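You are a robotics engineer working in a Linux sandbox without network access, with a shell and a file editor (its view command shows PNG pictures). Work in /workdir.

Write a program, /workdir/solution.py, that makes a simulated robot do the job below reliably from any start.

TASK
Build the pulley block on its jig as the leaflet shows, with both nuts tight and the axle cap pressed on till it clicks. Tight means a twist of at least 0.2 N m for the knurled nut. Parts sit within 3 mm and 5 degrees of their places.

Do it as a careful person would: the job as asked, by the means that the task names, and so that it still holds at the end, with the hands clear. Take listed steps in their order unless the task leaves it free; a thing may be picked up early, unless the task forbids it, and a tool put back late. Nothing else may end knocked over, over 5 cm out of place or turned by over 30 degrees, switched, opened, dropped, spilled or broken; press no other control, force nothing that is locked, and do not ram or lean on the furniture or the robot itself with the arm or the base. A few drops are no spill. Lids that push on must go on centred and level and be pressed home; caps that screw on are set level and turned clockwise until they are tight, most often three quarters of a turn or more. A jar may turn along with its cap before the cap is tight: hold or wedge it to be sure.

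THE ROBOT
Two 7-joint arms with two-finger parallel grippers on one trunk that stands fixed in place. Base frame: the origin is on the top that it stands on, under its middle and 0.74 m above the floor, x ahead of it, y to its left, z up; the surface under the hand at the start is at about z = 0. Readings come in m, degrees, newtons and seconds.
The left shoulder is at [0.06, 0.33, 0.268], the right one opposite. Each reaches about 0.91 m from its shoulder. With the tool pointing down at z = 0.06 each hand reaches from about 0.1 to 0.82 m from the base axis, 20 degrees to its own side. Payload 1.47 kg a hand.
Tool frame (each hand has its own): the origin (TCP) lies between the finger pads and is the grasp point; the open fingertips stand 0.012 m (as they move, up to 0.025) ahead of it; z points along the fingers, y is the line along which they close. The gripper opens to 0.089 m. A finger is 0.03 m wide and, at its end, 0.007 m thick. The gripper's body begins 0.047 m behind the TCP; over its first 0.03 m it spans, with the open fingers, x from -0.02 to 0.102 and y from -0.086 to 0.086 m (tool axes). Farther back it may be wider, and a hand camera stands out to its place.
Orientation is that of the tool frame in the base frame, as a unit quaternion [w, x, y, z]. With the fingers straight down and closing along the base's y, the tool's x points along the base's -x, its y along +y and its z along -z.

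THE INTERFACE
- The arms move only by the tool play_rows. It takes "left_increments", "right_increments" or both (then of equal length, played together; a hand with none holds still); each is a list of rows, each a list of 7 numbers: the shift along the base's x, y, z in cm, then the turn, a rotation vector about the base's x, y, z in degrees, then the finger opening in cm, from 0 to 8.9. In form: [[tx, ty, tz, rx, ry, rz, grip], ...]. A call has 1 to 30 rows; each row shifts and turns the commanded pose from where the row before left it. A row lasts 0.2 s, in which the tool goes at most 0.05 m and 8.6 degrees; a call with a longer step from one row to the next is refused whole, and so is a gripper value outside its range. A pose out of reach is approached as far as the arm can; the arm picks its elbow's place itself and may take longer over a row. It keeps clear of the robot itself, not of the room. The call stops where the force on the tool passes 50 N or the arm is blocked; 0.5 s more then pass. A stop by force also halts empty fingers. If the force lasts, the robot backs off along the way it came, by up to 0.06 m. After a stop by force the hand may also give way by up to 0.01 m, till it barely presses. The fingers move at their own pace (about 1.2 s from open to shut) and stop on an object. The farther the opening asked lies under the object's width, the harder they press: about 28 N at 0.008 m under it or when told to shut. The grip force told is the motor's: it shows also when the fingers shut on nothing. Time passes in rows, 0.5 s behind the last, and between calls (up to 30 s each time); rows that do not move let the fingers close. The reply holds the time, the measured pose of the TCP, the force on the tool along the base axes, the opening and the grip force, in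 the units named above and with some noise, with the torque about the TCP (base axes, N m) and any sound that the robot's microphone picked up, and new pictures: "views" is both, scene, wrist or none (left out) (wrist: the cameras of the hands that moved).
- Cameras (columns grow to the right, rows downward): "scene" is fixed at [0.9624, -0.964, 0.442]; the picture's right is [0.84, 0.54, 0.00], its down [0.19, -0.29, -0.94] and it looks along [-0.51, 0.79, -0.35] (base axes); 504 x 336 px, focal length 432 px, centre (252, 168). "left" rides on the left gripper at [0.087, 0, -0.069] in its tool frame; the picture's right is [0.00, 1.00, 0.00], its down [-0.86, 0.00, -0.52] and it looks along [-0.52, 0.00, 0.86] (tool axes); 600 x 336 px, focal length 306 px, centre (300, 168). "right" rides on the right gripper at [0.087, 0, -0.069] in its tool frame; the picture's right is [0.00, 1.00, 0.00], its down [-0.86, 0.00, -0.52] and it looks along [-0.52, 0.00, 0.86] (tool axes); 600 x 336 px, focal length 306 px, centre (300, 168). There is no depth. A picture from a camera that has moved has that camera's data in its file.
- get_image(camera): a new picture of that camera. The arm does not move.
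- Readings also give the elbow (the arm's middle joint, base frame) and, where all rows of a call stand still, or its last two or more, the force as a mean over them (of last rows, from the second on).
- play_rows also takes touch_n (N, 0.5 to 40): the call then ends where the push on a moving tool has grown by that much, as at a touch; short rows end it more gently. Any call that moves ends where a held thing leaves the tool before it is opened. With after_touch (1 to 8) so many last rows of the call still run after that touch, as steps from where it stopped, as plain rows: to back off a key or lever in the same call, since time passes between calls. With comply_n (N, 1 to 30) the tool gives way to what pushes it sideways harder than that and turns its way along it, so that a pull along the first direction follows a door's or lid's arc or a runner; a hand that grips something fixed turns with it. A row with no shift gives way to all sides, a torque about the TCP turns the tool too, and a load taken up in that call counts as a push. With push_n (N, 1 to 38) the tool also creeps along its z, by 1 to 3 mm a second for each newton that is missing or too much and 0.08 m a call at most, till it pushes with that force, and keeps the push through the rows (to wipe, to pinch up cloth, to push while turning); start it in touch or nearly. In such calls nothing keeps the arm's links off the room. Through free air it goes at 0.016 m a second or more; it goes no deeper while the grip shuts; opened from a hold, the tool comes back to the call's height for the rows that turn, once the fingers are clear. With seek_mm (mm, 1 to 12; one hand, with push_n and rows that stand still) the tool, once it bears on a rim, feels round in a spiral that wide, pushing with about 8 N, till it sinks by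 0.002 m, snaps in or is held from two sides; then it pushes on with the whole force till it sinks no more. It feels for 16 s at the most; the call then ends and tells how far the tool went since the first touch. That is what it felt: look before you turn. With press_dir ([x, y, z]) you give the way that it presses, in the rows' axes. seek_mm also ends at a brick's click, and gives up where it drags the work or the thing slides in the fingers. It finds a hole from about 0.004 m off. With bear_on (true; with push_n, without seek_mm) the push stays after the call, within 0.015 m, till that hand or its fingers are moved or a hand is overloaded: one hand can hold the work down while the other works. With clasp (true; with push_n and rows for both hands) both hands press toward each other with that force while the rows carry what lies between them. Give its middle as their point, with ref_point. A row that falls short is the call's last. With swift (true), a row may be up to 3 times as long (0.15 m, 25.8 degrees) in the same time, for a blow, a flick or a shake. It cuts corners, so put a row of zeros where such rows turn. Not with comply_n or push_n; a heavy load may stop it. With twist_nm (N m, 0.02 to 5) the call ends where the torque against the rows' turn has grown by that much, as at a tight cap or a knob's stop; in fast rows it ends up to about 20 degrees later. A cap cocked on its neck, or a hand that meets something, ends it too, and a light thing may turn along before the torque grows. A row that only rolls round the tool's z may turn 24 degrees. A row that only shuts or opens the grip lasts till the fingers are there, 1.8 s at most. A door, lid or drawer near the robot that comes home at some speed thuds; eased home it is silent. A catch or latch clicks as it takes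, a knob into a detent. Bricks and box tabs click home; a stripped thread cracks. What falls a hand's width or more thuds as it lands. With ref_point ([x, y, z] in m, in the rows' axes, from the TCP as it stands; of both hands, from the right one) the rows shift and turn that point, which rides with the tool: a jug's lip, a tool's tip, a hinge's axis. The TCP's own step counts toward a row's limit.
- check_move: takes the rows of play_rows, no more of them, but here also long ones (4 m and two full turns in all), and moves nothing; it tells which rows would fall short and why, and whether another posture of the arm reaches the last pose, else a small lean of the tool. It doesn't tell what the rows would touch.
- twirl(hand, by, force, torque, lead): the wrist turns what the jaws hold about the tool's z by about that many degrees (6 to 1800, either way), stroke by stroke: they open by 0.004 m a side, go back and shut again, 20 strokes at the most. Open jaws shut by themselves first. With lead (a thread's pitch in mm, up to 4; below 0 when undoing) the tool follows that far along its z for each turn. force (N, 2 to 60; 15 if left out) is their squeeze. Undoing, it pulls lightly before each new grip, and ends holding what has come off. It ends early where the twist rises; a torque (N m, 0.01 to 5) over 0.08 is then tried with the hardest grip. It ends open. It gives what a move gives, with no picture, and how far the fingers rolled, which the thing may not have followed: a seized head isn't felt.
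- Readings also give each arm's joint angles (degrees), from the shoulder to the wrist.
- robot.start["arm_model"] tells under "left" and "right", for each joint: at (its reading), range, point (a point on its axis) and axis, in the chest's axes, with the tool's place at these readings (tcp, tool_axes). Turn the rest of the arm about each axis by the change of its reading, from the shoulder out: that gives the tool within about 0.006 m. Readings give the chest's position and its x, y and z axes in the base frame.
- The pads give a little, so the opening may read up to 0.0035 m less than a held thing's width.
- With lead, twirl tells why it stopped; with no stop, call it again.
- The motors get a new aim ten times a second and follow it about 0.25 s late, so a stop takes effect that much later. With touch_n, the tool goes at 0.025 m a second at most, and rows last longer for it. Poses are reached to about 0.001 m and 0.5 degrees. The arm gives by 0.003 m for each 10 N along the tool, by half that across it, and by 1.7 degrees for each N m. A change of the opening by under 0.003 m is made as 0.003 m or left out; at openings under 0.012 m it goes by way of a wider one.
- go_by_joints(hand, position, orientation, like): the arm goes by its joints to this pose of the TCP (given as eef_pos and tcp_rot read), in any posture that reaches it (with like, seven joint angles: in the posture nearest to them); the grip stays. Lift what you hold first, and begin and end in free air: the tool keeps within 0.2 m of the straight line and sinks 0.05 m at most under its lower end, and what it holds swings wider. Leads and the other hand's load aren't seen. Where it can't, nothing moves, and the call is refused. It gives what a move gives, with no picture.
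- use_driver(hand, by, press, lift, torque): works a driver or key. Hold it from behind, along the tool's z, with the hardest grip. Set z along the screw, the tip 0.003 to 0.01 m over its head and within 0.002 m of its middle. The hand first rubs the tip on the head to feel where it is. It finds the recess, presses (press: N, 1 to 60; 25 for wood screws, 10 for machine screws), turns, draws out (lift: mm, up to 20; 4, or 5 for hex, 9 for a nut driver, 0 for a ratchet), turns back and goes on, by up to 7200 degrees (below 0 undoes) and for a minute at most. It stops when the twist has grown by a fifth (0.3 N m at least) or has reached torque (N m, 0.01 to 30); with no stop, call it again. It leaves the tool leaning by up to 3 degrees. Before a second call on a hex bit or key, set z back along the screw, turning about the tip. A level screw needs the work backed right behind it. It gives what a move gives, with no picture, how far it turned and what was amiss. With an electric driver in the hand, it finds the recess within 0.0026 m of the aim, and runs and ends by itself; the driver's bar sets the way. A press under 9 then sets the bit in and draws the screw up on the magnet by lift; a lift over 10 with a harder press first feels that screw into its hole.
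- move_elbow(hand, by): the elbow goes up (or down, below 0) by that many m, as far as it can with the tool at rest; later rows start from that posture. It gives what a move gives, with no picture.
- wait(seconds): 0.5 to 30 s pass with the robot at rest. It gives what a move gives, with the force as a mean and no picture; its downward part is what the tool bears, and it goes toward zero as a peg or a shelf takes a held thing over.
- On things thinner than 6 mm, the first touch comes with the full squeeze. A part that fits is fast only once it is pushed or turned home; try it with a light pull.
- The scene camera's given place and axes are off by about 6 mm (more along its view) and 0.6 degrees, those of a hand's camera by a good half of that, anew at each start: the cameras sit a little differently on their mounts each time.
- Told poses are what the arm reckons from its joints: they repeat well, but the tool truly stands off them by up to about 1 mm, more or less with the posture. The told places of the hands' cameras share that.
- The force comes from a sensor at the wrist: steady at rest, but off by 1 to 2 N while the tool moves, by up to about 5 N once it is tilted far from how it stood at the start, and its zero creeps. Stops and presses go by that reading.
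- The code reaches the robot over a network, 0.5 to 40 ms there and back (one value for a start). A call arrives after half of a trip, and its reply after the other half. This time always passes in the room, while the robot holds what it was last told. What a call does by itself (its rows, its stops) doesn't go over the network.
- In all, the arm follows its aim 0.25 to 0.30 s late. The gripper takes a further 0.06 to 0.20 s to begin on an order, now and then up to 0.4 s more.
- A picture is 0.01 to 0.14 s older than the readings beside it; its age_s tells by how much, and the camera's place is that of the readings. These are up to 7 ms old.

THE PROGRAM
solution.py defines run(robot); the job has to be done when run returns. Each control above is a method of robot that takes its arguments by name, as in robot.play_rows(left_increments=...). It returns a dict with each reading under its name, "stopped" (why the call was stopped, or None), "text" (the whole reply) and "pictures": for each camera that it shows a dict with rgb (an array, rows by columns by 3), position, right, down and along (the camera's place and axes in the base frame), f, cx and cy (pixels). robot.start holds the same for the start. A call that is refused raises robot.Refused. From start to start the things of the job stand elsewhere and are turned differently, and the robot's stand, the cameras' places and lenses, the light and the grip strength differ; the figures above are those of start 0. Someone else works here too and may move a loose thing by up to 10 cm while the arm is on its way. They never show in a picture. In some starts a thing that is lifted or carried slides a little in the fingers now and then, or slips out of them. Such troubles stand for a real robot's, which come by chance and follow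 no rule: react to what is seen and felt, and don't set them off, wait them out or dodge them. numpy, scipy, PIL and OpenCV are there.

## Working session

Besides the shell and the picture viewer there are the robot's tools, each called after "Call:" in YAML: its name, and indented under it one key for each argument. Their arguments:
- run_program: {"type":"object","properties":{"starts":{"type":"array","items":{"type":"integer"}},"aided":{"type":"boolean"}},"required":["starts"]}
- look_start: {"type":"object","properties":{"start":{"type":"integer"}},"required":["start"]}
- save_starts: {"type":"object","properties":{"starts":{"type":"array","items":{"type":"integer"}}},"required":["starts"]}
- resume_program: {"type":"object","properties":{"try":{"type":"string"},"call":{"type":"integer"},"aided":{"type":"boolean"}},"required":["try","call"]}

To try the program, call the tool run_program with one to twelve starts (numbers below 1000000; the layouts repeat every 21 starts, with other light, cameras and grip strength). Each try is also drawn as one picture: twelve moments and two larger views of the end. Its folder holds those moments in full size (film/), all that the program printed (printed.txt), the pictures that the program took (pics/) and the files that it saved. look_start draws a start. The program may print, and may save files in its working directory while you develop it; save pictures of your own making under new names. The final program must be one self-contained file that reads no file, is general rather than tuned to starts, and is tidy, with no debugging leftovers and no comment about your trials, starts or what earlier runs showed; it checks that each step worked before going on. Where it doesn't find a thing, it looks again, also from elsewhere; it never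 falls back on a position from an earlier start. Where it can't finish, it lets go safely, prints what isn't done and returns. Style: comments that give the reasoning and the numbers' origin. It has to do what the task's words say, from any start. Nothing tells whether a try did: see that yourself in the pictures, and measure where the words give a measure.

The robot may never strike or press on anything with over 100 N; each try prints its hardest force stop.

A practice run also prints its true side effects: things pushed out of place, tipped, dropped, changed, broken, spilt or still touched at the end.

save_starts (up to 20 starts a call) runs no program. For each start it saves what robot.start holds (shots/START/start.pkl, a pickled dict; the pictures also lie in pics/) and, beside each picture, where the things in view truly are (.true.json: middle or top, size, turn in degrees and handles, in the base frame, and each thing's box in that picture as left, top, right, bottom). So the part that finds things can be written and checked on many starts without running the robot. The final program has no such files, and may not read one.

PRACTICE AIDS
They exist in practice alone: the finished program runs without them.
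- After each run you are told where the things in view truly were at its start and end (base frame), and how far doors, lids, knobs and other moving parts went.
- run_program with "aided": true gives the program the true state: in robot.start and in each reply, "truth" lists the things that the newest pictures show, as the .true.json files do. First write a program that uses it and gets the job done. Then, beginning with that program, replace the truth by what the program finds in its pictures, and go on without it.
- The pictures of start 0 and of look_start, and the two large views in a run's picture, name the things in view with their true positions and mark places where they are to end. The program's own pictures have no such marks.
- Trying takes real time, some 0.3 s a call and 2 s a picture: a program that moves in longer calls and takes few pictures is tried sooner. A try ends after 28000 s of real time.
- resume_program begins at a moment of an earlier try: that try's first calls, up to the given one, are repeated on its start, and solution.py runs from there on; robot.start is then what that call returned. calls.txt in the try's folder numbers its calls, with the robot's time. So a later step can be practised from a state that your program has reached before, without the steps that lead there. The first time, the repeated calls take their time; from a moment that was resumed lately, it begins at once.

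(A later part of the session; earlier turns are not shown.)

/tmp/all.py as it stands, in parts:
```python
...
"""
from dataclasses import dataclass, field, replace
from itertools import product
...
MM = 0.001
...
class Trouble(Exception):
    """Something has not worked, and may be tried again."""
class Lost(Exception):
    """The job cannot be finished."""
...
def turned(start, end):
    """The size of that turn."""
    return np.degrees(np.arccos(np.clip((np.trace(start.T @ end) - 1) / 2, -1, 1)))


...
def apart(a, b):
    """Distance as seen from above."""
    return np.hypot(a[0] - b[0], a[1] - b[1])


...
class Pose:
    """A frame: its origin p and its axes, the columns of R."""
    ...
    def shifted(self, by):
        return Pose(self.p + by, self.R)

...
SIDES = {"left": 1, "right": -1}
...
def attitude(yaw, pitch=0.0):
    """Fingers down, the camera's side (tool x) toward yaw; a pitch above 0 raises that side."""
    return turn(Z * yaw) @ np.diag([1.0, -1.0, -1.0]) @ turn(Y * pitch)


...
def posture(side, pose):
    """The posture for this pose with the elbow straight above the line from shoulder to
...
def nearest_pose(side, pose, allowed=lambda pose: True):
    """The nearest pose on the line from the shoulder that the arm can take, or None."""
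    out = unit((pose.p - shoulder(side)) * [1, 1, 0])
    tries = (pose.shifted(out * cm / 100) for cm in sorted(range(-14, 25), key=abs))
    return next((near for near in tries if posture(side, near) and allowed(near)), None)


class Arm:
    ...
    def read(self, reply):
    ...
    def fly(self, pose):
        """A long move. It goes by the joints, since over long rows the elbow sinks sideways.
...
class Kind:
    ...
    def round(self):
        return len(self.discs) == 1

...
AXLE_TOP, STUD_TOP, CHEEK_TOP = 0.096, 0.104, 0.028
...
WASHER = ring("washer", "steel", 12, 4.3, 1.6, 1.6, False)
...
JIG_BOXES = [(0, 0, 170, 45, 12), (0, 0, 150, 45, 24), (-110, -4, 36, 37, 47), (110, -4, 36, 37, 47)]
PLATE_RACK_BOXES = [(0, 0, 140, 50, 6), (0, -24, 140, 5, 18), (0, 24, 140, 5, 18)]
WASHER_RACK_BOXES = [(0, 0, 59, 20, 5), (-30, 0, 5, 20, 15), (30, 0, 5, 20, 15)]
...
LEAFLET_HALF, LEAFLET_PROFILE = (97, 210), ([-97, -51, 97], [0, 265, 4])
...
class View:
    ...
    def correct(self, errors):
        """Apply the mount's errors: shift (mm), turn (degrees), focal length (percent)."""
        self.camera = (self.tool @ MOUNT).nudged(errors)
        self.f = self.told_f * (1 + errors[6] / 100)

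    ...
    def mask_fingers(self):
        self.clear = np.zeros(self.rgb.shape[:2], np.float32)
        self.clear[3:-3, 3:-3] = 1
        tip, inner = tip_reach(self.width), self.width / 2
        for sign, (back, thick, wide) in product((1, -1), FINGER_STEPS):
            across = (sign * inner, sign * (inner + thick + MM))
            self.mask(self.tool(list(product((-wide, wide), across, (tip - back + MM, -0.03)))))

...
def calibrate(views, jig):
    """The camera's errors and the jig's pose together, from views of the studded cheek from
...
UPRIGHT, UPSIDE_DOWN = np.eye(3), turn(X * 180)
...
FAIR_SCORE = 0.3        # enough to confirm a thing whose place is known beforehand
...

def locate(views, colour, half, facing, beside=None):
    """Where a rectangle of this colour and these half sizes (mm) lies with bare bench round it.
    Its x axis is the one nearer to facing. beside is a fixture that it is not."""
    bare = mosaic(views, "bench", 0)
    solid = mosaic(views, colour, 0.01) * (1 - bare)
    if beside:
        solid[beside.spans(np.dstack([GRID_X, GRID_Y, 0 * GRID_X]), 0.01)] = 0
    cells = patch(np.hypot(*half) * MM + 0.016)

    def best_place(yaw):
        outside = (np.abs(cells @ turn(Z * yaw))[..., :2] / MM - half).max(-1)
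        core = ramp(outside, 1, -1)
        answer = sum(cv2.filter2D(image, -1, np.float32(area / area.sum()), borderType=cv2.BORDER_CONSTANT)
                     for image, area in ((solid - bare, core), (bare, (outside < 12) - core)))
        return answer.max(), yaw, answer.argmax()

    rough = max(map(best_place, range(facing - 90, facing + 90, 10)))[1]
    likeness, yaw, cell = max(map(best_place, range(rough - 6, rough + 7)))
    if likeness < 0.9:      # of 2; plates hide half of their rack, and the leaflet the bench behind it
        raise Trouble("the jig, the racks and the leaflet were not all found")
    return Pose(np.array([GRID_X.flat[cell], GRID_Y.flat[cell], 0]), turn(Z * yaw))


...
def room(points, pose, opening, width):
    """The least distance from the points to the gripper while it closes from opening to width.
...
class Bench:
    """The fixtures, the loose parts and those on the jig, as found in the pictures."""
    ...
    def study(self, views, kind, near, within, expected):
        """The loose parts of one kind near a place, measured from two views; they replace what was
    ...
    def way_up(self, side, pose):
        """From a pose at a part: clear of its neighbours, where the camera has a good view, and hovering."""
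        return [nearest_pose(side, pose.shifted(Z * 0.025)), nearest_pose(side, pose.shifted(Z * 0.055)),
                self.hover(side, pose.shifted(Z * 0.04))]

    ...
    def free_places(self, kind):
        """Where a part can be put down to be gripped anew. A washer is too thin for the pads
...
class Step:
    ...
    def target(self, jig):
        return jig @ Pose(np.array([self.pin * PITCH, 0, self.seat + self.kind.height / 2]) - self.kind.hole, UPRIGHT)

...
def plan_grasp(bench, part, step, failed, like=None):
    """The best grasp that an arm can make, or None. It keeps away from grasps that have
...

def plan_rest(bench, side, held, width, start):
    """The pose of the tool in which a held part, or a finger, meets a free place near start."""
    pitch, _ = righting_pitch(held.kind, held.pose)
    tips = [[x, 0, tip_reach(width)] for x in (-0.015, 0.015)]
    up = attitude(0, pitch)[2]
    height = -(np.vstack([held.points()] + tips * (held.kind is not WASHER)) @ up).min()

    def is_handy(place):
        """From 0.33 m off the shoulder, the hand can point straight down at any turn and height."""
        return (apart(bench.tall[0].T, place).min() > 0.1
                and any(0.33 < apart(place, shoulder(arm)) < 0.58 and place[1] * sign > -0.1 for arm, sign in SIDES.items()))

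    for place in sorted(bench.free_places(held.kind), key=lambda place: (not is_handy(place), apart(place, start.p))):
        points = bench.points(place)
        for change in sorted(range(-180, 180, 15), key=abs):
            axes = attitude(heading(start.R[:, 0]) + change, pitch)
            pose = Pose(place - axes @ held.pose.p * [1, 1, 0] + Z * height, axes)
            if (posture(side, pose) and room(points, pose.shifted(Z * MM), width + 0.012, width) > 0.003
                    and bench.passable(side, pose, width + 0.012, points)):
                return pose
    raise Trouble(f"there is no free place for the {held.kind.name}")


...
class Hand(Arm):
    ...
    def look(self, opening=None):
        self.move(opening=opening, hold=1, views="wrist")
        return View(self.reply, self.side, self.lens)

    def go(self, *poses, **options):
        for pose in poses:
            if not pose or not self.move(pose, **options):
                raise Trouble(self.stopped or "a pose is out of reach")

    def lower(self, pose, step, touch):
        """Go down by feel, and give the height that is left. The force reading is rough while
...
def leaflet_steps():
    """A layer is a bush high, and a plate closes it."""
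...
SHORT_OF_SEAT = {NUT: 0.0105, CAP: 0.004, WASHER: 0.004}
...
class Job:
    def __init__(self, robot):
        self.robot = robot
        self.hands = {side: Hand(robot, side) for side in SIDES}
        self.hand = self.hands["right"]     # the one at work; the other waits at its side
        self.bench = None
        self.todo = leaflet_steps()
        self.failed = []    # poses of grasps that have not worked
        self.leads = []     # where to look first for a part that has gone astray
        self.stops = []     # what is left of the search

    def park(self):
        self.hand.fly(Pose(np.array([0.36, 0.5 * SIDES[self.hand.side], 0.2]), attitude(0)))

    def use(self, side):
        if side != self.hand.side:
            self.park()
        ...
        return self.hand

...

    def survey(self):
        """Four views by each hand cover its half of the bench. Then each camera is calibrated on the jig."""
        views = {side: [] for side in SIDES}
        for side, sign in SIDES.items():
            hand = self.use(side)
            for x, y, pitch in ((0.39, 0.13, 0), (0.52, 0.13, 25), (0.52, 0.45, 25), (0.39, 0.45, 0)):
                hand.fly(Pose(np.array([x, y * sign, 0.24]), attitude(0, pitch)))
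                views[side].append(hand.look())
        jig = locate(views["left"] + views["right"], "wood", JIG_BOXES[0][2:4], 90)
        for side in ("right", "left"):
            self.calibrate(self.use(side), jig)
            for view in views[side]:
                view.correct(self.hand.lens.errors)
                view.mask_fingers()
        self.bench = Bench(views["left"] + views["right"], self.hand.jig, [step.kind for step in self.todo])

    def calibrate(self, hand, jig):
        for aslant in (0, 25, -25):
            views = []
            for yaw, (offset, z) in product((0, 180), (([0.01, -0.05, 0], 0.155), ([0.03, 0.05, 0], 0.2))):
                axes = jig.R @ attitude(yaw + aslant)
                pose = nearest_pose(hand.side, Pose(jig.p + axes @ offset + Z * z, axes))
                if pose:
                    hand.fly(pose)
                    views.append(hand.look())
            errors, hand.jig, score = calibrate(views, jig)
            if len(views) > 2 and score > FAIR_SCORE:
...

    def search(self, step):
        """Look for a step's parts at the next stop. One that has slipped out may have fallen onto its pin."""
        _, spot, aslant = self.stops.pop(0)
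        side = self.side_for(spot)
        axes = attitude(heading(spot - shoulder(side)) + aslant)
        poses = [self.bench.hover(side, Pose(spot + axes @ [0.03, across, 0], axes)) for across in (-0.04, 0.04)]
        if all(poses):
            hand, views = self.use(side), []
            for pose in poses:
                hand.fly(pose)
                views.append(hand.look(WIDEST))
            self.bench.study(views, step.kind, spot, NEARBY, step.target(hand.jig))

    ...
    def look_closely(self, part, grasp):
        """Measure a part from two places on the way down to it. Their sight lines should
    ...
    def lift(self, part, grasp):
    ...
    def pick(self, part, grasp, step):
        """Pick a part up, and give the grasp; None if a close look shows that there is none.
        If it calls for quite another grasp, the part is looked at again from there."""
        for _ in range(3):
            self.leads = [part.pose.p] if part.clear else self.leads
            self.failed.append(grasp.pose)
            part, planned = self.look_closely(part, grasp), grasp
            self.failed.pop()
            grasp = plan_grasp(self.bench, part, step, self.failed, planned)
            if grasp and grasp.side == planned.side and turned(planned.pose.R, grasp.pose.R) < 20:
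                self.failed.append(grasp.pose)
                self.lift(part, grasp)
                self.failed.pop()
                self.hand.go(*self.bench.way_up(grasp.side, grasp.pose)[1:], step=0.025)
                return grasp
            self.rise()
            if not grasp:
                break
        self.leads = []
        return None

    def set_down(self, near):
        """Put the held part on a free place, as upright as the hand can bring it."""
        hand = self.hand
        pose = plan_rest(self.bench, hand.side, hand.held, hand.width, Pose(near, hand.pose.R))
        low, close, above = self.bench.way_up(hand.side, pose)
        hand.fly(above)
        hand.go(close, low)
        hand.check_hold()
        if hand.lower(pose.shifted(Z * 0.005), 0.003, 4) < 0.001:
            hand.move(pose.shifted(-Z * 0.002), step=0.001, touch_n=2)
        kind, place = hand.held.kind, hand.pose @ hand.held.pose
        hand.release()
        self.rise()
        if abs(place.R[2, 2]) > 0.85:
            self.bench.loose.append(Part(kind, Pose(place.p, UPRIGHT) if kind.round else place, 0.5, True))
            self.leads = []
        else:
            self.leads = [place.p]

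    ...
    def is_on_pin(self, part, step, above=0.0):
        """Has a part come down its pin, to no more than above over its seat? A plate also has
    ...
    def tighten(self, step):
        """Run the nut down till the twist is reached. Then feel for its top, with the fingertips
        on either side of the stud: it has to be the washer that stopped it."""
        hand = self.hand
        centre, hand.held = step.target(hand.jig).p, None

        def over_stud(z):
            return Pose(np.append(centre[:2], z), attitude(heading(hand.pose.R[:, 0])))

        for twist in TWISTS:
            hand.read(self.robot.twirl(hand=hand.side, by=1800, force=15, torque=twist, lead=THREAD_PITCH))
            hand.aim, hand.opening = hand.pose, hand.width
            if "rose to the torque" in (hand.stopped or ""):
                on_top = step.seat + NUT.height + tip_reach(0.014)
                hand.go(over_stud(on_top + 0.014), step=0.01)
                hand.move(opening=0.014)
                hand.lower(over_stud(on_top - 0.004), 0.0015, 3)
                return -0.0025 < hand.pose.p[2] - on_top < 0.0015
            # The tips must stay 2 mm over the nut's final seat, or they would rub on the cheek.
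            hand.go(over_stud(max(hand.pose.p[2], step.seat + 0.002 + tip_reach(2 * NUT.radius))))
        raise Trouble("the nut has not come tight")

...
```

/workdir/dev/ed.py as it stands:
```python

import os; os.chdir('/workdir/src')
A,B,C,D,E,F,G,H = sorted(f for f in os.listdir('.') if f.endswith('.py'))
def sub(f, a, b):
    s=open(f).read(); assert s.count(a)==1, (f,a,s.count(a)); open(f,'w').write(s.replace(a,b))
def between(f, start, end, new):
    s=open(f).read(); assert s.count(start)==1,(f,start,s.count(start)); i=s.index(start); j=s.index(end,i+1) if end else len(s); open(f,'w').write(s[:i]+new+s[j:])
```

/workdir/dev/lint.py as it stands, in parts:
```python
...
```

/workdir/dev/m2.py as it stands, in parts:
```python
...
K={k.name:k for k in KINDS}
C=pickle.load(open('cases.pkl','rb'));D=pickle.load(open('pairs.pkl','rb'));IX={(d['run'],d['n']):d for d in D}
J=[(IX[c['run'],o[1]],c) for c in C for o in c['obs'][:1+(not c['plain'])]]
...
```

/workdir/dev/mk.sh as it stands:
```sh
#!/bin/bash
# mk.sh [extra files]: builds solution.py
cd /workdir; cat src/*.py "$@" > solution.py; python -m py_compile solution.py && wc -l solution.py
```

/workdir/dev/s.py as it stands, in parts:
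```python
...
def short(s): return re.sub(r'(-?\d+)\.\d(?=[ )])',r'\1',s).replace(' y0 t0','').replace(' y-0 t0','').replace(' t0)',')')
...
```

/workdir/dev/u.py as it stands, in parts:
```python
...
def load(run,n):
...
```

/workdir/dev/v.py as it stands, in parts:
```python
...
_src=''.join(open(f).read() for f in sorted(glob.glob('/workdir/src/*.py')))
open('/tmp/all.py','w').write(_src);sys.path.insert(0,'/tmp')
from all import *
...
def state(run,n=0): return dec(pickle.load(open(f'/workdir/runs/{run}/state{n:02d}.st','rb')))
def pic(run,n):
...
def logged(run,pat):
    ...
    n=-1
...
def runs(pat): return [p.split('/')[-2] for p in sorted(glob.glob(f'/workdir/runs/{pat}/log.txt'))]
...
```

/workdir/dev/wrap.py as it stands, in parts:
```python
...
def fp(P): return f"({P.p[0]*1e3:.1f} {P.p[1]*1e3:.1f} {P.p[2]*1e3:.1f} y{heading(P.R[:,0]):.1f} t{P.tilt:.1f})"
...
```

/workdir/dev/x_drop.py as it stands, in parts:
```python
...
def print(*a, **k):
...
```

```bash
cd /workdir/dev; python s.py 023 14 61/16 47/16 70/13 74/18 38/8 39/10 62/7 61/8 75/1 | cut -c1-330
```

```text
## 023_start61 16 washer
   ch(394 -47 15)s0.78 Gr(394 -47 36 y90 t180)o34 c18 C143[(389 -45 5)s0.86] Gl(387 -58 30 y80 t120)o31 c90 C145[(388 -44 5)s0.62]T(389 -44 6 t0) Gl(386 -56 30 y80 t120)o31 c83 took =>  stopped in row 2 (left hand): the held 
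   S147[(391 -44 5)s0.87]T(480 2 87 t0)T(392 -45 6 t0) ch(391 -44 5)s0.87 Gl(388 -56 30 y75 t120)o31 c96 C149[(391 -44 5)s0.48]T(392 -45 6 t0) Gl(388 -56 30 y75 t120)o31 c90 took rest(422 -190 43 y-150 t119) =>  it found no way there; nothing moved
   rest(422 -190 43 y-150 t119) rest(422 -190 43 y-150 t119) S151[(390 -42 5)s0.83]T(480 2 87 t0)T(391 -43 6 t0) ch(390 -42 5)s0.83 Gr(390 -50 32 y90 t130)o31 c109 C153[(391 -43 5)s0.46]T(391 -43 6 t0) Gr(391 -51 32 y90 t130)o31 c103 =>  the jaws have not closed on the washer
   S155[(390 -42 5)s0.69]T(480 2 87 t0)T(390 -41 6 t0) ch(390 -42 5)s0.69 Gr(390 -50 32 y90 t130)o31 c118 C157[(389 -42 5)s0.45]T(390 -41 6 t0) Gr(389 -50 32 y90 t130)o31 c115 took rest(411 -205 45 y90 t130) => None
   ch(411 -196 18)s0.50 Gr(411 -196 39 y0 t180)o34 c1 C159[(411 -196 18)s0.76]T(412 -196 19 t0) Gr(411 -196 39 y0 t180)o34 c0 took thr0.0001  => True
## 023_start47 16 washer
   ch(386 -70 15)s0.77 Gr(386 -60 36 y90 t180)o34 c44 C71[(381 -68 5)s0.85]T(382 -68 6 t0) Gr(380 -55 30 y-85 t120)o31 c75 C73[(382 -67 5)s0.46]T(382 -68 6 t0) Gr(381 -54 30 y-85 t120)o31 c68 took =>  stopped in row 3 (right hand): the held
   S75[(381 -69 5)s0.80]T(382 -69 6 t0)T(480 2 87 t0) ch(381 -69 5)s0.80 Gr(380 -56 30 y-85 t120)o31 c86 C77[(382 -68 5)s0.45]T(382 -69 6 t0) Gr(381 -55 30 y-85 t120)o31 c80 took =>  stopped in row 2 (right hand): the held
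   S79[(382 -69 5)s0.79]T(383 -69 6 t0)T(480 2 87 t0) ch(382 -69 5)s0.79 Gr(381 -57 30 y-85 t120)o31 c95 C81[(383 -68 5)s0.43]T(383 -69 6 t0) Gr(382 -55 30 y-85 t120)o31 c87 took rest(381 -12 39 y-84 t119) =>  stopped in row 3 (right hand): the held
   S83[(384 48 0)s0.81]T(385 49 1 t0)T(480 2 87 t0) ch(384 48 0)s0.81 Gl(379 36 25 y65 t120)o31 c67 C85[(385 49 0)s0.46]T(385 49 1 t0) Gl(380 37 25 y65 t120)o31 c63 took rest(377 -37 41 y64 t119) => None
   ch(382 -26 15)s0.50 Gr(382 -26 36 y0 t180)o34 c2 C87[(381 -26 15)s0.75]T(382 -26 16 t0) Gr(381 -26 36 y0 t180)o34 c1 took thr-0.0003 => True
## 023_start70 13 spacer
   S60[(200 246 8)s0.29]T(200 247 8 t0) S62[]T(481 -99 36 t0)T(480 -98 74 t0)T(480 -2 36 t0) S64[]T(200 247 8 t0) S66[]T(481 -99 36 t0)T(480 -98 74 t0)T(480 -2 36 t0) S68[(200 247 8)s0.24]T(200 247 8 t0) S70[(386 -118 23 y-2 t54)s0.36]T(481 -99 36 t0)T(480 -98 74 t0)T(480 -2 36 t0) ch(386 -118 23 y-2 t54)s0.36 Gl(385 -128 42 y-9
   S74[]T(481 -99 36 t0)T(480 -98 74 t0)T(480 -2 36 t0) S76[(378 -305 25 y0 t62)s0.23]T(481 -99 36 t0)T(480 -98 74 t0) S78[(372 -169 21 y27 t90)s0.25 (380 -128 11 y72 t90)s0.22]T(481 -99 36 t0)T(480 -98 74 t0)T(480 -2 36 t0) S80[(385 -126 17 y6 t36)s0.29]T(481 -99 36 t0)T(480 -98 74 t0)T(480 -2 36 t0) S82[(385 -124 18 y-0 t36)s0
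   S86[] S88[]T(481 -99 36 t0)T(480 -98 74 t0) S90[]T(481 -99 36 t0)T(480 -98 74 t0)T(480 -2 36 t0) S92[(379 -123 21 y0 t61)s0.22]T(481 -99 36 t0)T(480 -98 74 t0)T(480 -2 36 t0) S94[]T(481 -99 36 t0)T(480 -98 74 t0) S96[]T(481 -99 36 t0)T(480 -98 74 t0)T(480 -2 36 t0) S98[]T(481 -99 36 t0)T(480 -98 74 t0)T(480 -2 36 t0) S100[] S
   S122[] S124[(200 246 8)s0.48]T(200 247 8 t0) ch(200 246 8)s0.48 Gl(208 251 29 y30 t156)o26 c36 C126[(200 247 8)s0.37]T(200 247 8 t0) Gl(208 252 29 y30 t156)o26 c34 took rest(398 214 29 y29 t155) => None
   ch(389 209 8)s0.50 Gl(389 209 31 y-15 t180)o26 c0 C128[(390 209 8)s0.60]T(389 209 8 t0) Gl(390 209 31 y-15 t180)o26 c0 took thr0.0002  => True
## 023_start74 18 nut
   ch(329 -162 7)s0.85 Gr(329 -162 28 y29 t180)o38 c0 C89[(330 -163 7)s0.69]T(330 -163 7 t0) Gr(330 -163 28 y29 t180)o38 c0 took =>  stopped in row 4 (right hand): the held
   S91[(348 -119 7)s0.53]T(479 -48 95 t0)T(348 -119 7 t180) ch(348 -119 7)s0.53 Gr(348 -119 28 y-45 t180)o38 c7 C93[(348 -119 7 y0 t180)s0.46]T(348 -119 7 t180) Gr(350 -121 27 y-30 t144)o32 c122 C95[(348 -119 7 y0 t180)s0.40]T(348 -119 7 t180) Gr(350 -120 27 y-30 t144)o32 c122 took rest(605 -141 24 y105 t115) => None
   S97[(599 -117 13 y105 t90)s0.48]T(479 -48 95 t0)T(599 -117 14 t90) ch(599 -117 13 y105 t90)s0.48 Gr(596 -104 29 y105 t168)o38 c42 C99[(599 -118 13 y106 t90)s0.47]T(599 -117 14 t90) Gr(595 -104 29 y106 t168)o38 c39 took rest(603 -131 26 y106 t115) =>  stopped in row 3 (right hand): the held
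   S101[(627 -180 7 y0 t180)s0.52]T(479 -48 95 t0)T(627 -180 7 t180) ch(627 -180 7 y0 t180)s0.52 Gr(628 -178 27 y60 t144)o38 c97 C103[]T(627 -180 7 t180) =>  the nut is not where it was seen
   S105[(627 -180 7 y0 t180)s0.48]T(479 -48 95 t0)T(627 -180 7 t180) ch(627 -180 7 y0 t180)s0.48 Gr(629 -181 27 y-30 t144)o38 c97 C107[(627 -180 7 y0 t180)s0.40]T(627 -180 7 t180) Gr(629 -181 27 y-30 t144)o38 c95 took rest(605 -171 24 y104 t115) => None
   S109[(596 -148 16 y106 t86)s0.44]T(479 -48 95 t0)T(594 -149 13 t90) ch(596 -148 16 y106 t86)s0.44 Gr(591 -132 29 y107 t156)o38 c39 C111[(594 -148 13 y17 t90)s0.51]T(594 -149 13 t90) Gr(590 -135 29 y107 t168)o38 c39 took rest(603 -161 26 y107 t115) => None
   ch(600 -150 10)s0.50 Gr(600 -150 31 y15 t180)o38 c0 C113[(600 -151 7)s0.71]T(601 -151 7 t0) Gr(600 -151 28 y15 t180)o38 c0 took thr-0.0015 => True
## 023_start38 8 hook
   ch(480 -384 8 y102)s0.84 Gr(470 -386 27 y-43 t180)o22 c1 C52[(481 -383 8 y102)s0.76]T(482 -383 8 t0) Gr(470 -386 27 y-43 t180)o22 c0 took thr0.0349  =>  the hook has not gone down its pin
   rest(378 -361 27 y-55 t179) ch(390 -360 10 y89)s0.50 Gr(378 -360 29 y-56 t179)o22 c2 C55[(390 -360 8 y90)s0.76]T(390 -360 8 t0) Gr(379 -361 27 y-54 t180)o22 c0 took thr-0.0002 pin57(481 141 53 y88)s0.58 => True
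## 023_start39 10 bush
   ch(299 282 8)s0.80 Gl(299 282 30 y-15 t180)o27 c0 C49[(300 282 8)s0.74]T(300 283 8 t0) Gl(300 282 30 y-15 t180)o27 c0 =>  a finger has met something
   S51[(300 282 8)s0.77]T(300 283 8 t0) ch(300 282 8)s0.77 Gl(300 282 30 y30 t180)o27 c1 C53[(300 283 8)s0.72]T(300 283 8 t0) Gl(300 283 30 y30 t180)o27 c0 took thr-0.0005 => True
## 023_start62 7 rope eye
   ch(221 -262 8 y-113)s0.44 G- => None
   S38[(221 -261 8 y-110)s0.49]T(221 -262 8 t1) ch(221 -261 8 y-110)s0.49 G- drag[right (209 -257 44 y-0 t156) [-0.023 -0.039  0.   ]] => None
   ch(198 -300 8 y-110)s0.49 Gr(200 -292 29 y39 t156)o42 c45 C40[(199 -298 8 y-110)s0.26] Gr(201 -290 29 y39 t156)o42 c44 =>  the jaws have not closed on the rope ey
   S42[]T(211 -383 8 t1) S44[(210 -381 8 y-96)s0.52]T(211 -383 8 t1) ch(210 -381 8 y-96)s0.52 Gr(211 -371 29 y-66 t156)o42 c37 C46[(210 -382 8 y-96)s0.41]T(211 -383 8 t1) Gr(211 -371 29 y-66 t156)o42 c36 took rest(360 -469 29 y-66 t155) => None
   ch(360 -479 8 y-96)s0.50 Gr(361 -470 26 y-66 t179)o42 c1 C48[(359 -480 8 y-100)s0.46]T(360 -480 8 t1) Gr(361 -470 26 y-70 t180)o42 c0 took thr0.0000  pin50(480 -15 54 y90)s0.41 => True
## 023_start61 8 hook
   ch(465 -389 8 y-80)s0.86 Gr(476 -387 27 y134 t180)o22 c5 C72[(465 -389 8 y-80)s0.77]T(465 -388 8 t0) Gr(476 -386 27 y134 t180)o22 c0 =>  the jaws have not closed on the hook
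   S74[(384 -364 8 y-130)s0.83]T(384 -363 8 t0) ch(384 -364 8 y-130)s0.83 Gr(393 -371 27 y83 t180)o22 c3 C76[(384 -363 8 y-130)s0.78]T(384 -363 8 t0) Gr(393 -370 27 y83 t180)o22 c0 took thr-0.0002 pin78(480 141 54 y88)s0.61 => True
## 023_start75 1 sheave
   ch(385 249 7)s0.72 Gl(385 249 24 y-15 t180)o62 c0 C20[(385 250 7)s0.57]T(385 251 7 t0) Gl(385 250 24 y-15 t180)o62 c0 =>  the jaws have not closed on the sheave
   S22[(434 326 7)s0.63 (408 400 7)s0.61]T(434 327 7 t0)T(409 401 7 t0) ch(434 326 7)s0.63 Gl(434 326 24 y0 t180)o62 c0 C24[(434 326 7)s0.57]T(434 327 7 t0) Gl(434 326 24 y0 t180)o62 c0 took thr0.0001  => True
```

```bash
cd /workdir; for s in 47 61 62 64 75 77 39 70; do echo "== $s"; awk '/====== 15/{p=1} /====== 17/{p=0} p' runs/023_start$s/log.txt | grep -E "\] (press|take)|left the tool" | grep -v " t1[78][0-9]\.[0-9]) w" | sed -E 's/^\[[0-9]+s //; s/ cpu.*//; s/; the commanded pose is now the measured one//; s/play_rows stopped in//; s/: the held thing left the tool/ LEFT/; s/\[ 2 3\] -> None//; s/ -> None//;s/None//' | cut -c1-150; done; grep -h "] thread" runs/023*/log.txt | sed -E 's/.*-> (\S+) .*\] ([a-z ]+)\(.*/\2 \1/' | python -c "
import sys,collections,numpy as np
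D=collections.defaultdict(list)
for l in sys.stdin:
    *k,v=l.split()
    try: D[' '.join(k)].append(float(v)*1e3)
    except: pass
for k,v in D.items(): v=np.sort(v).round(1);print(k,v[:3],v[-4:])"
```

```text
== 47
c459] press  (381.1 -53.6 29.9 y-85.0 t120.0) w31.2 F[-2.3 -0.4  2.5]  
c460] press  (381.1 -52.1 30.1 y-85.0 t120.2) w20.9 F[-2.8  2.6  2.7]  
c460] take  (381.1 -52.1 30.1 y-85.0 t120.2) w20.9 F[-2.8  2.6  2.7] washer(-13.4 0.0 25.2 y-87.5 t120.2)s0.00 
c462]     row 3 (right hand) LEFT  [[0.3811, -0.0522, 0.0345]]
c462] attempt [ washer on the left stud at 86 mm] RAISED stopped in row 3 (right hand) LEFT
c481] press  (381.7 -54.8 29.7 y-85.1 t119.9) w30.7 F[-2.7  0.   2.3]  
c482] press  (381.7 -52.8 30.3 y-85.2 t120.0) w21.1 F[-1.7  2.2  3. ]  
c482] take  (381.7 -52.8 30.3 y-85.2 t120.0) w21.1 F[-1.7  2.2  3. ] washer(-13.5 0.0 25.6 y-87.6 t120.0)s0.00 
c483]     row 2 (right hand) LEFT  [[0.3811, -0.0514, 0.0317]]
c483] attempt [ washer on the left stud at 86 mm] RAISED stopped in row 2 (right hand) LEFT
c501] press  (381.8 -55.3 29.7 y-85.3 t119.9) w31.2 F[-2.7 -0.2  2.5]  
c502] press  (382.3 -54.5 29.8 y-85.3 t119.8) w22.8 F[-3.   1.   2.4]  
c502] take  (382.3 -54.5 29.8 y-85.3 t119.8) w22.8 F[-3.   1.   2.4] washer(-14.1 0.0 23.7 y-87.6 t119.8)s0.00 
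c508]     row 3 (right hand) LEFT  [[0.3817, -0.0131, 0.1147]]
c508] set_down [ [ 0.382 -0.057  0.159]] RAISED stopped in row 3 (right hand) LEFT
c508] attempt [ washer on the left stud at 86 mm] RAISED stopped in row 3 (right hand) LEFT
c527] press  (380.0 37.4 26.0 y65.0 t119.8) w30.7 F[-0.7  0.5  2.7]  
c528] press  (380.2 38.0 26.2 y65.0 t119.7) w22.1 F[-0.6  0.3  3.1]  
c528] take  (380.2 38.0 26.2 y65.0 t119.7) w22.1 F[-0.6  0.3  3.1] washer(-15.8 0.0 23.5 y77.0 t119.7)s0.00 
== 61
c695] press  (386.7 -57.3 30.0 y79.9 t120.0) w30.8 F[ 1.7 -1.   1.1]  
c696] press  (386.4 -57.4 30.5 y79.9 t120.0) w22.9 F[ 1.7 -0.9  1.3]  
c696] take  (386.4 -57.4 30.5 y79.9 t120.0) w22.9 F[ 1.7 -0.9  1.3] washer(-14.7 0.0 23.9 y84.9 t120.0)s0.00 
c697]     row 2 (left hand) LEFT  [[0.3858, -0.0601, 0.0321]]
c697] attempt [ washer on the left stud at 86 mm] RAISED stopped in row 2 (left hand) LEFT
c715] press  (388.4 -57.2 30.2 y75.0 t120.0) w31.2 F[ 1.6 -0.9  3.1]  
c716] press  (389.0 -56.9 30.4 y75.0 t119.8) w22.0 F[ 2.2 -0.4  3. ]  
c716] take  (389.0 -56.9 30.4 y75.0 t119.8) w22.0 F[ 2.2 -0.4  3. ] washer(-14.9 0.0 23.4 y82.4 t119.8)s0.00 
c743] press  (391.7 -51.7 32.1 y89.9 t129.8) w31.7 F[-0.5  0.4  2.2]  
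c744] press  (392.3 -51.9 34.5 y89.7 t130.1) w17.6 F[1.  0.2 2.1]  
c744] take  RAISED the jaws have not closed on the washer
c745]     row 1 (right hand) LEFT  [[0.3911, -0.0519, 0.0577]]
c763] press  (389.5 -50.9 32.1 y89.9 t129.8) w31.7 F[-0.6  0.4  2.6]  
c764] press  (390.2 -51.2 32.5 y90.1 t130.0) w22.4 F[-0.9  0.3  2.9]  
c764] take  (390.2 -51.2 32.5 y90.1 t130.0) w22.4 F[-0.9  0.3  2.9] washer(-14.9 0.0 23.8 y90.1 t130.0)s0.00 
== 62
c483] press  (375.7 -55.2 30.6 y-89.9 t119.9) w30.7 F[-2.6 -0.6  2.2]  
c484] press  (375.6 -54.6 30.6 y-90.1 t119.8) w22.7 F[-2.1  0.1  2.6]  
c484] take  (375.6 -54.6 30.6 y-90.1 t119.8) w22.7 F[-2.1  0.1  2.6] washer(-14.7 0.0 24.3 y-90.1 t119.8)s0.00 
== 64
c422] press  (392.1 -55.1 30.2 y-84.6 t119.9) w30.8 F[-1.5  0.1  2.5]  
c423] press  (392.4 -54.7 30.5 y-84.9 t120.2) w22.7 F[-1.2  0.3  2.8]  
c423] take  (392.4 -54.7 30.5 y-84.9 t120.2) w22.7 F[-1.2  0.3  2.8] washer(-14.8 0.0 23.7 y-87.4 t120.2)s0.00 
== 75
c443] press  (379.8 -104.9 30.5 y84.9 t120.1) w30.7 F[-0.3 -0.4  1.3]  
c444] press  (379.6 -105.6 30.8 y84.9 t120.1) w22.8 F[-0.7 -1.   1.7]  
c444] take  (379.6 -105.6 30.8 y84.9 t120.1) w22.8 F[-0.7 -1.   1.7] washer(-15.1 0.0 23.9 y87.4 t120.1)s0.00 
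== 77
c443] press  (374.4 40.8 30.6 y89.8 t119.9) w30.7 F[-0.5  2.8  1.3]  
c444] press  (374.7 40.8 30.8 y89.8 t119.9) w24.1 F[-0.1  2.6  1.1]  
c444] take  (374.7 40.8 30.8 y89.8 t119.9) w24.1 F[-0.1  2.6  1.1] washer(-15.1 0.0 24.0 y89.9 t119.9)s0.00 
== 39
c454] press  (387.7 -55.8 30.8 y74.7 t119.8) w30.7 F[-0.9 -0.7  2. ]  
c455] press  (387.5 -56.1 31.0 y74.9 t119.7) w22.9 F[ 0.2 -1.4  2. ]  
c455] take  (387.5 -56.1 31.0 y74.9 t119.7) w22.9 F[ 0.2 -1.4  2. ] washer(-15.3 0.0 24.0 y82.4 t119.7)s0.00 
== 70
bush [-0.7 -0.6 -0.6] [0.5 0.9 1.  1.3]
sheave [-0.4 -0.4 -0.3] [0.5 0.7 0.7 0.8]
spacer [-0.7 -0.4 -0.4] [0.6 0.6 0.7 0.7]
divider [-0.3 -0.2 -0.2] [0.2 0.3 0.4 0.5]
rope eye [-1.9 -0.5  0. ] [0.6 0.8 0.9 0.9]
hook [-1.3 -0.9 -0.4] [ 0.1  0.3  0.9 34.9]
outer cheek [-0.5 -0.4 -0.3] [0.2 0.2 0.2 0.2]
washer [-0.6 -0.5 -0.4] [0.8 1.1 1.7 1.8]
nut [-3.  -2.9 -2.9] [-1.6 -1.5 -1.5  0. ]
cap [-2.6 -2.1 -2. ] [-1.8 -1.8 -1.7 -1.6]
```

```bash
cd /workdir; python - <<'EOF'
import json,glob,numpy as np
R=[json.loads(l) for f in glob.glob('runs/*/res.txt') for l in open(f) if l.startswith('{')]
R=[r for r in R if 'pitch' in r and 'off' in r]
for p in (50,60):
    for lo,hi in ((-6,-4),(-4,-2.5),(-2.5,-1),(-1,.5),(.5,3)):
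        Q=[r for r in R if r['pitch']==p and lo<=r['off']<hi and r['push']]
        print(p,lo,hi,len(Q),sum(r['ok'] for r in Q),[round(r['w']*1e3,1) for r in Q][:14])
EOF
grep -E "plan_rest" runs/023_start{61,62,64,75,77,39}/log.txt | grep washer | sed -E 's/washer\([^)]*\)//; s/runs.023_//; s/log.txt[^]]*]//' | cut -c1-170; cd dev; python - <<'EOF'
from s import *
for s in (61,62,64,75,77,39):
    B=state(f'023_start{s}',16)['bench'];T=B.tall[0]
    print(s,[(short(fp(Pose(p,UPRIGHT))),round(apart(T.T,p).min(),2),round(apart(T[T[:,2]>.08].T,p).min(),2)) for p in B.free_places(WASHER)][:3])
EOF
```

```text
50 -6 -4 14 6 [19.6, 19.9, 22.0, 22.0, 17.0, 21.1, 22.1, 18.8, 20.4, 20.7, 22.3, 22.1, 17.9, 20.0]
50 -4 -2.5 8 4 [22.8, 22.0, 22.0, 18.5, 20.4, 22.1, 19.1, 19.5]
50 -2.5 -1 13 7 [22.8, 22.0, 23.7, 22.1, 16.0, 20.9, 19.2, 22.2, 18.3, 22.3, 22.3, 22.3, 22.1]
50 -1 0.5 12 8 [22.3, 22.0, 22.1, 22.1, 22.1, 20.4, 18.3, 22.1, 22.1, 17.7, 17.7, 18.5]
50 0.5 3 10 4 [22.3, 18.0, 22.0, 20.0, 20.4, 21.6, 22.2, 20.7, 18.5, 17.7]
60 -6 -4 7 3 [22.1, 22.0, 22.0, 18.5, 18.5, 20.4, 18.5]
60 -4 -2.5 7 6 [22.1, 22.1, 22.1, 22.0, 22.4, 22.1, 21.3]
60 -2.5 -1 15 13 [22.1, 22.0, 22.7, 22.7, 22.4, 23.7, 22.8, 22.8, 22.4, 21.8, 21.8, 21.8, 22.1, 23.7]
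60 -1 0.5 11 10 [22.0, 22.0, 24.1, 17.6, 22.8, 21.8, 21.8, 22.1, 22.9, 22.4, 22.4]
60 0.5 3 19 13 [22.1, 22.1, 22.0, 21.8, 21.8, 18.1, 18.9, 21.1, 17.0, 18.1, 19.6, 22.4, 18.1, 22.0]
start61/ plan_rest [ left s0.00 0.0220 (387.5 -55.5 157.6 y75.0 t120.1)] -> (422.3 -190.4 43.4 y-150.0 t119.8)  cpu0.0
start61/ plan_rest [ left s0.00 0.0220 (387.5 -55.5 157.6 y75.0 t120.1)] -> (422.3 -190.4 43.4 y-150.0 t119.8)  cpu0.0
start61/ plan_rest [ left s0.00 0.0220 (387.5 -55.5 157.6 y75.0 t120.1)] -> (422.3 -190.4 43.4 y-150.0 t119.8)  cpu0.1
start61/ plan_rest [ right s0.00 0.0224 (389.9 -49.7 159.1 y90.0 t130.1)] -> (411.2 -205.6 45.5 y90.0 t130.0)  cpu0.0
start62/ plan_rest [ right s0.00 0.0227 (375.0 -56.3 159.5 y-89.7 t120.4)] -> (414.4 -181.9 43.6 y-89.7 t119.8)  cpu0.0
start64/ plan_rest [ right s0.00 0.0227 (390.1 -55.4 158.6 y-85.0 t119.7)] -> (409.6 -183.6 43.5 y-85.0 t120.2)  cpu0.0
start75/ plan_rest [ right s0.00 0.0223 (378.6 -105.5 158.8 y84.7 t120.0)] -> (381.9 -90.1 40.8 y84.7 t120.1)  cpu0.1
start77/ plan_rest [ left s0.00 0.0241 (373.9 42.0 158.9 y90.4 t120.3)] -> (404.2 -107.8 43.8 y60.4 t119.9)  cpu0.0
start39/ plan_rest [ left s0.00 0.0229 (386.6 -54.7 158.3 y75.0 t120.4)] -> (380.5 -38.1 41.0 y75.0 t119.7)  cpu0.0
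61 [('(383 -86 15)', np.float64(0.08), np.float64(0.13)), ('(351 -244 18)', np.float64(0.05), np.float64(0.09)), ('(411 -244 18)', np.float64(0.11), np.float64(0.15))]
62 [('(382 -25 15)', np.float64(0.09), np.float64(0.14)), ('(354 -243 18)', np.float64(0.09), np.float64(0.13)), ('(414 -243 18)', np.float64(0.14), np.float64(0.18))]
64 [('(382 -26 15)', np.float64(0.09), np.float64(0.13)), ('(350 -244 18)', np.float64(0.07), np.float64(0.11)), ('(410 -244 18)', np.float64(0.12), np.float64(0.16))]
75 [('(382 -137 15)', np.float64(0.1), np.float64(0.14)), ('(351 -295 18)', np.float64(0.12), np.float64(0.15)), ('(411 -295 18)', np.float64(0.16), np.float64(0.2))]
77 [('(383 15 15)', np.float64(0.1), np.float64(0.14)), ('(350 -144 18)', np.float64(0.08), np.float64(0.12)), ('(410 -144 18)', np.float64(0.14), np.float64(0.18))]
39 [('(383 -85 15)', np.float64(0.11), np.float64(0.15)), ('(352 -243 18)', np.float64(0.12), np.float64(0.15)), ('(412 -243 18)', np.float64(0.16), np.float64(0.2))]
```

```bash
cd /workdir/dev; cat > m10.py <<'EOF'
from s import *
from collections import defaultdict
S=defaultdict(list);ST=leaflet_steps()
A.sweep=lambda *a,**k:[]
for run in runs('020*')[int(sys.argv[1])::2]:
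    res={}
    for n,l in logged(run,'PINPICS|RESULT'):
        if 'RESULT' in l: ok='LOST' not in l;continue
        k=int(l.split()[-1])
        if not ok: break
        V=[pic(run,n-1),pic(run,n)];J=object.__new__(Job);J.hand=V[0]
        for j in (k,k+1):
            if j>19 or not os.path.exists(f'/workdir/runs/{run}/state{j:02d}.st'): continue
            B=state(run,j)['bench'];T=ST[j].target(V[0].jig)
            P=[p for p in B.study(V,ST[j].kind,T.p*[1,1,0],.03,T) if J.is_on_pin(replace(p,score=1),ST[j],SHORT_OF_SEAT.get(ST[j].kind,0))]
            S[ST[j].kind.name,j==k].append(P[0].score if P else 0)
pickle.dump(dict(S),open(f'pin{sys.argv[1]}.pkl','wb'))
EOF
export OMP_NUM_THREADS=1 OPENBLAS_NUM_THREADS=1; (python m10.py 0 > o0 2>&1 & sleep 3; python m10.py 1 > o1 2>&1; wait); cat o0 o1; python - <<'EOF'
import pickle,numpy as np
a,b=[pickle.load(open(f'pin{i}.pkl','rb')) for i in (0,1)]
for k in sorted(a): v=np.sort(a[k]+b.get(k,[]));print(k,len(v),((v[:12] if k[1] else v[::-1][:6])*100).astype(int))
EOF
```

```text
('bush', False) 13 [0 0 0 0 0 0]
('bush', True) 18 [41 43 45 45 46 46 47 48 49 50 51 52]
('divider', False) 13 [0 0 0 0 0 0]
('divider', True) 13 [50 54 55 55 55 55 56 58 58 59 59 60]
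('hook', False) 5 [0 0 0 0 0]
('hook', True) 5 [48 54 54 54 57]
('outer cheek', False) 1 [0]
('outer cheek', True) 1 [61]
('rope eye', False) 6 [0 0 0 0 0 0]
('rope eye', True) 5 [31 35 37 37 40]
('sheave', False) 18 [0 0 0 0 0 0]
('sheave', True) 17 [47 52 52 56 57 57 57 58 58 59 59 59]
('spacer', False) 21 [0 0 0 0 0 0]
('spacer', True) 19 [ 0 30 38 43 43 43 43 44 45 45 46 47]
('washer', False) 1 [0]
```

```bash
cd /workdir/dev; cat > e5.py <<'EOF'
from ed import *
sub(H, '''                return -0.0025 < hand.pose.p[2] - on_top < 0.0015
''', '''                return -0.003 < hand.pose.p[2] - on_top < 0.004     # at the thread's start it is 8 mm higher
''')
sub(H, 'hand.lower(over_stud(on_top - 0.004), 0.0015, 3)', 'hand.lower(over_stud(on_top - 0.005), 0.0015, 3)')
sub(G, 'def plan_rest(bench, side, held, width, start):', 'def plan_rest(bench, side, held, width, start, failed):')
sub(G, '''        return (apart(bench.tall[0].T, place).min() > 0.1
''', '''        return (apart(bench.fixed[bench.fixed[:, 2] > STUD_TOP + MM].T, place).min() > 0.125
''')
sub(G, '''            pose = Pose(place - axes @ held.pose.p * [1, 1, 0] + Z * height, axes)
            if (posture(side, pose) and room(points, pose.shifted(Z * MM), width + 0.012, width) > 0.003
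''', '''            pose = Pose(place - axes @ held.pose.p * [1, 1, 0] + Z * height, axes)
            if (posture(side, pose) and not any(apart(old.p, pose.p) < 0.03 and turned(old.R, axes) < 50 for old in failed)
                    and room(points, pose.shifted(Z * MM), width + 0.012, width) > 0.003
''')
sub(H, '''Pose(near, hand.pose.R))
        low, close, above = self.bench.way_up(hand.side, pose)
        hand.fly(above)
''', '''Pose(near, hand.pose.R), self.failed)
        low, close, above = self.bench.way_up(hand.side, pose)
        with self.trying(pose):
            hand.fly(above)
''')
between(H, '            self.failed.append(grasp.pose)\n            part, planned', '                self.hand.go(*self.bench.way_up(grasp.side, grasp.pose)[1:]', '''            with self.trying(grasp.pose):
                part, planned = self.look_closely(part, grasp), grasp
            grasp = plan_grasp(self.bench, part, step, self.failed, planned)
            if grasp and grasp.side == planned.side and turned(planned.pose.R, grasp.pose.R) < 20:
                with self.trying(grasp.pose):
                    self.lift(part, grasp)
''')
sub(H, '    def park(self):', '''    @contextmanager
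    def trying(self, pose):
        """The pose stays on the list of failed ones unless all goes well."""
        self.failed.append(pose)
        yield
        self.failed.remove(pose)

    def park(self):''')
sub(H, '# poses of grasps that have not worked', '# poses of the hand that have not worked in this step')
sub(A, 'from dataclasses', 'from contextlib import contextmanager\nfrom dataclasses')
between(H, '    def survey(self):', '    def search(', '''    def survey(self):
        """Find the fixtures and the parts; if that fails, with more views by turned hands."""
        views = {side: [] for side in SIDES}
        for aslant in (0, 25, -25):
            try:
                return self.look_round(views, aslant)
            except (Trouble, self.robot.Refused) as trouble:
                print("looking round:", trouble)
        raise Lost("the bench could not be made out")

    def look_round(self, views, aslant):
        """Four views by each hand cover its half of the bench. Then each camera is calibrated on the jig."""
        for side, sign in SIDES.items():
            hand = self.use(side)
            for x, y, pitch in ((0.39, 0.13, 0), (0.52, 0.13, 25), (0.52, 0.45, 25), (0.39, 0.45, 0)):
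                hand.fly(Pose(np.array([x, y * sign, 0.24]), attitude(aslant, pitch)))
                views[side].append(hand.look())
        jig = locate(views["left"] + views["right"], "wood", JIG_BOXES[0][2:4], 90)
        for side in ("right", "left"):
            self.calibrate(self.use(side), jig, aslant)
            for view in views[side]:
                view.correct(self.hand.lens.errors)
                view.mask_fingers()
        self.bench = Bench(views["left"] + views["right"], self.hand.jig, [step.kind for step in self.todo])

''')
sub(H, 'self.calibrate(self.use(side), jig, aslant)', 'self.use(side).measure_jig(jig, aslant)')
sub(H, '    def go(self, *poses, **options):', '''    def measure_jig(self, rough, aslant):
        """Calibrate the camera on the studded cheek, seen from both ends of the jig and from two heights."""
        views = []
        for yaw, (offset, z) in product((0, 180), (([0.01, -0.05, 0], 0.155), ([0.03, 0.05, 0], 0.2))):
            axes = rough.R @ attitude(yaw + aslant)
            pose = nearest_pose(self.side, Pose(rough.p + axes @ offset + Z * z, axes))
            if pose:
                self.fly(pose)
                views.append(self.look())
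        if len(views) < 3:
            raise Trouble("the jig is out of reach")
        errors, jig, score = calibrate(views, rough)
        if score < FAIR_SCORE:
            raise Trouble("the studded cheek was not found on the jig")
        self.lens.errors, self.jig = errors, jig

    def go(self, *poses, **options):''')
EOF
python e5.py; cd /workdir/dev; ./mk.sh; python lint.py; awk 'length>120 {print NR": "length}' ../solution.py | tr '\n' ' '
cat > m11.py <<'EOF'
from s import *
ST=leaflet_steps();A.sweep=lambda *a,**k:[]
D=pickle.load(open('pairs.pkl','rb'));seen={}
for d in D:
    if d['wide'] and d['step']>=15 and abs(d['near'][0]-.48)<.04 and seen.get((d['run'],d['step']),0)<2:
        B=state(d['run'],d['step'])['bench']
        if apart(B.jig.pose.p,d['near'])>.08: continue
        seen[d['run'],d['step']]=seen.get((d['run'],d['step']),0)+1
        V=[pic(d['run'],d['n']-1),pic(d['run'],d['n'])];J=object.__new__(Job);J.hand=V[0];o=[]
        for j in sorted({d['step'],19}):
            T=ST[j].target(V[0].jig);P=[p for p in B.study(V,ST[j].kind,T.p*[1,1,0],.03,T) if J.is_on_pin(replace(p,score=1),ST[j],SHORT_OF_SEAT.get(ST[j].kind,0))]
            o.append(f"{j}:{P[0].score:.2f}" if P else f'{j}:-')
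        print(d['run'][2]+'.'+d['run'][9:],*o,end='; ')
import all as A
print()
src=open('/tmp/all.py').read();i=src.index('def locate(');exec(src[i:src.index('    if likeness < 0.9')]+'    return likeness\n',A.__dict__)
R=[]
for run in runs('023*')+runs('021*')+runs('020*'):
    V=[pic(run,n) for n in range(8)];B=state(run)['bench']
    R.append([A.locate(V,'wood',JIG_BOXES[0][2:4],90),A.locate(V,'wood',WASHER_RACK_BOXES[0][2:4],0,B.jig),A.locate(V,'wood',PLATE_RACK_BOXES[0][2:4],0,B.jig),A.locate(V,'white',LEAFLET_HALF,0)])
print(np.sort(R,0)[[0,1,2,18]].round(2))
EOF
python m11.py
```

```text
1813 solution.py
undefined set() unused {'run', '__str__', '_', '__call__', '__matmul__'} long [653, 694, 698, 1178]
190: 123 440: 122 499: 125 504: 125 613: 125 626: 121 653: 128 694: 131 698: 131 802: 122 957: 122 1010: 123 1017: 124 1055: 122 1178: 136 1209: 125 1216: 123 1231: 121 1302: 125 1521: 123 0.10 15:- 19:-; 0.10 15:- 19:-; 0.10 16:- 19:-; 0.10 16:- 19:-; 0.12 16:- 19:-; 0.12 16:- 19:-; 0.12 18:- 19:-; 0.12 18:- 19:-; 0.13 16:- 19:-; 0.13 16:- 19:-; 0.15 16:- 19:-; 0.15 19:-; 0.15 19:-; 0.16 15:- 19:-; 0.16 15:- 19:-; 0.16 16:- 19:-; 0.16 16:- 19:-; 0.20 15:- 19:-; 0.20 15:- 19:-; 0.20 18:- 19:-; 0.20 18:- 19:-; 0.3 15:- 19:-; 0.3 16:- 19:-; 0.3 18:0.59 19:-; 0.3 19:-; 0.3 19:-; 0.4 15:- 19:-; 0.4 15:- 19:-; 0.4 16:- 19:-; 0.4 16:- 19:-; 0.4 19:-; 0.4 19:-; 0.5 16:- 19:-; 0.5 16:- 19:-; 0.5 17:- 19:-; 0.5 19:-; 0.5 19:-; 0.6 16:- 19:-; 0.6 16:- 19:-; 0.6 17:- 19:-; 0.6 17:- 19:-; 0.6 18:- 19:-; 0.6 18:- 19:-; 0.6 19:-; 0.6 19:-; 0.8 15:- 19:-; 0.8 15:- 19:-; 0.8 16:- 19:-; 0.8 16:- 19:-; 0.8 17:- 19:-; 0.8 17:- 19:-; 0.8 18:- 19:-; 0.8 18:- 19:-; 0.9 15:- 19:-; 0.9 15:- 19:-; 0.9 16:- 19:-; 0.9 16:- 19:-; 0.9 19:-; 0.9 19:-; 1.105 19:-; 1.105 19:-; 1.39 16:- 19:-; 1.47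 16:- 19:-; 1.47 16:- 19:-; 1.49 17:0.60 19:-; 1.53 18:0.58 19:-; 1.61 16:- 19:-; 1.61 16:- 19:-; 1.62 18:0.37 19:-; 1.62 18:- 19:-; 
[[1.66 1.53 1.01 1.07]
 [1.66 1.54 1.07 1.29]
 [1.66 1.54 1.11 1.38]
 [1.69 1.69 1.34 1.49]]
```

```bash
cd /workdir/dev; awk 'length>120 {print FILENAME": "$0}' ../src/*.py | sed 's/..\/src\///'; python - <<'EOF'
from s import *
for a in (0,25,-25): print([bool(posture(s,Pose(np.array([x,y*g,.24]),attitude(a,p)))) for s,g in SIDES.items() for x,y,p in ((0.39, 0.13, 0), (0.52, 0.13, 25), (0.52, 0.45, 25), (0.39, 0.45, 0))])
EOF
```

```text
b_arm.py:             ways = [nearest_pose(self.side, Pose(middle, swing(axes[:, 2], lean) @ axes)) for axes in (pose.R, self.aim.R)]
c_shapes.py:         return any((np.abs(local - [x, y, 0]) < np.subtract(sizes, 3)).all(1).mean() > 0.1 for x, y, *sizes in self.boxes)
d_view.py:         bench = pixels[(pixels[:, 1] > 0.53 * (pixels[:, 0] + pixels[:, 2])) & (pixels[:, 1] > np.maximum(pixels[:, 0], 40))]
d_view.py:         self.lab = cv2.GaussianBlur(cv2.cvtColor(self.rgb / 300, cv2.COLOR_RGB2Lab) * np.float32([1, 1.5, 1.5]), (0, 0), 0.6)
d_view.py:             return np.concatenate([(view.project(at(points)) * normals).sum(1) - aim for view, points, normals, aim in aims])
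d_view.py:         near = np.nan_to_num(np.exp(-0.5 * ((view.nearest_edges(uv, normals, 2) - np.clip(growth, -0.5, 0.5)) / 0.8)**2))
d_view.py:     x, score = fit(views, STUDDED_CHEEK, "red", place, [20, 20, 3, 5, 5, 15, 0.5, 0.5, 0.5, 0.3], (40, 16, 8), (4, 2, 1.5, 1.5))
e_find.py:     answers = np.array([cv2.filter2D(share[window], -1, stencil, borderType=cv2.BORDER_CONSTANT) for _, stencil in STENCILS[kind]])
e_find.py:         found.append(Pose(np.array([GRID_X[window][i, j], GRID_Y[window][i, j], z]), STENCILS[kind][answers[:, i, j].argmax()][0]))
e_find.py:             leaning = [turn(turn(Z * toward) @ X * lean) @ (UPRIGHT if lying else rest) for toward in range(0, 360, step)]
f_bench.py:         bearers = [part for part in self.parts() if part in self.built or part.kind.radius > min(1.5 * kind.radius, 0.04)]
f_bench.py:         between = [start.shifted((end.p - start.p) * share) for start, end in zip([pose] + way, way) for share in (0.5, 1)]
f_bench.py:         return all((sign * (seen - at) > margin).sum() > 100 for (seen, at), sign in product(zip((xs, ys), place), (1, -1)))
g_plan.py:             poses = [Pose(target.p - axes @ hold.p, axes) for axes in (jig.R @ attitude(yaw) @ level for yaw in (0, 180))]
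g_plan.py:         cost = grasp.cost + turned(usual, grasp.pose.R) / 30 + 8 * repeats + (10 * (side != like.side) if like else 20 * max(across, 0))
g_plan.py:                 and any(0.33 < apart(place, shoulder(arm)) < 0.58 and place[1] * sign > -0.1 for arm, sign in SIDES.items()))
g_plan.py:             if (posture(side, pose) and not any(apart(old.p, pose.p) < 0.03 and turned(old.R, axes) < 50 for old in failed)
g_plan.py:         return sum(np.exp(-footprint.query((around - share * shift)[:, :2])[0] / 0.015).sum() for share in (0.3, 0.6, 1))
h_job.py:         return self.held is not None and self.width > self.held_width - 0.003 and "left the tool" not in (self.stopped or "")
h_job.py:         bench.loose = [other for other in bench.loose if other.kind is not part.kind or apart(other.pose.p, point) > 0.012]
[True, True, True, True, True, True, True, True]
[True, True, True, True, True, True, True, True]
[True, True, True, True, True, True, True, True]
```

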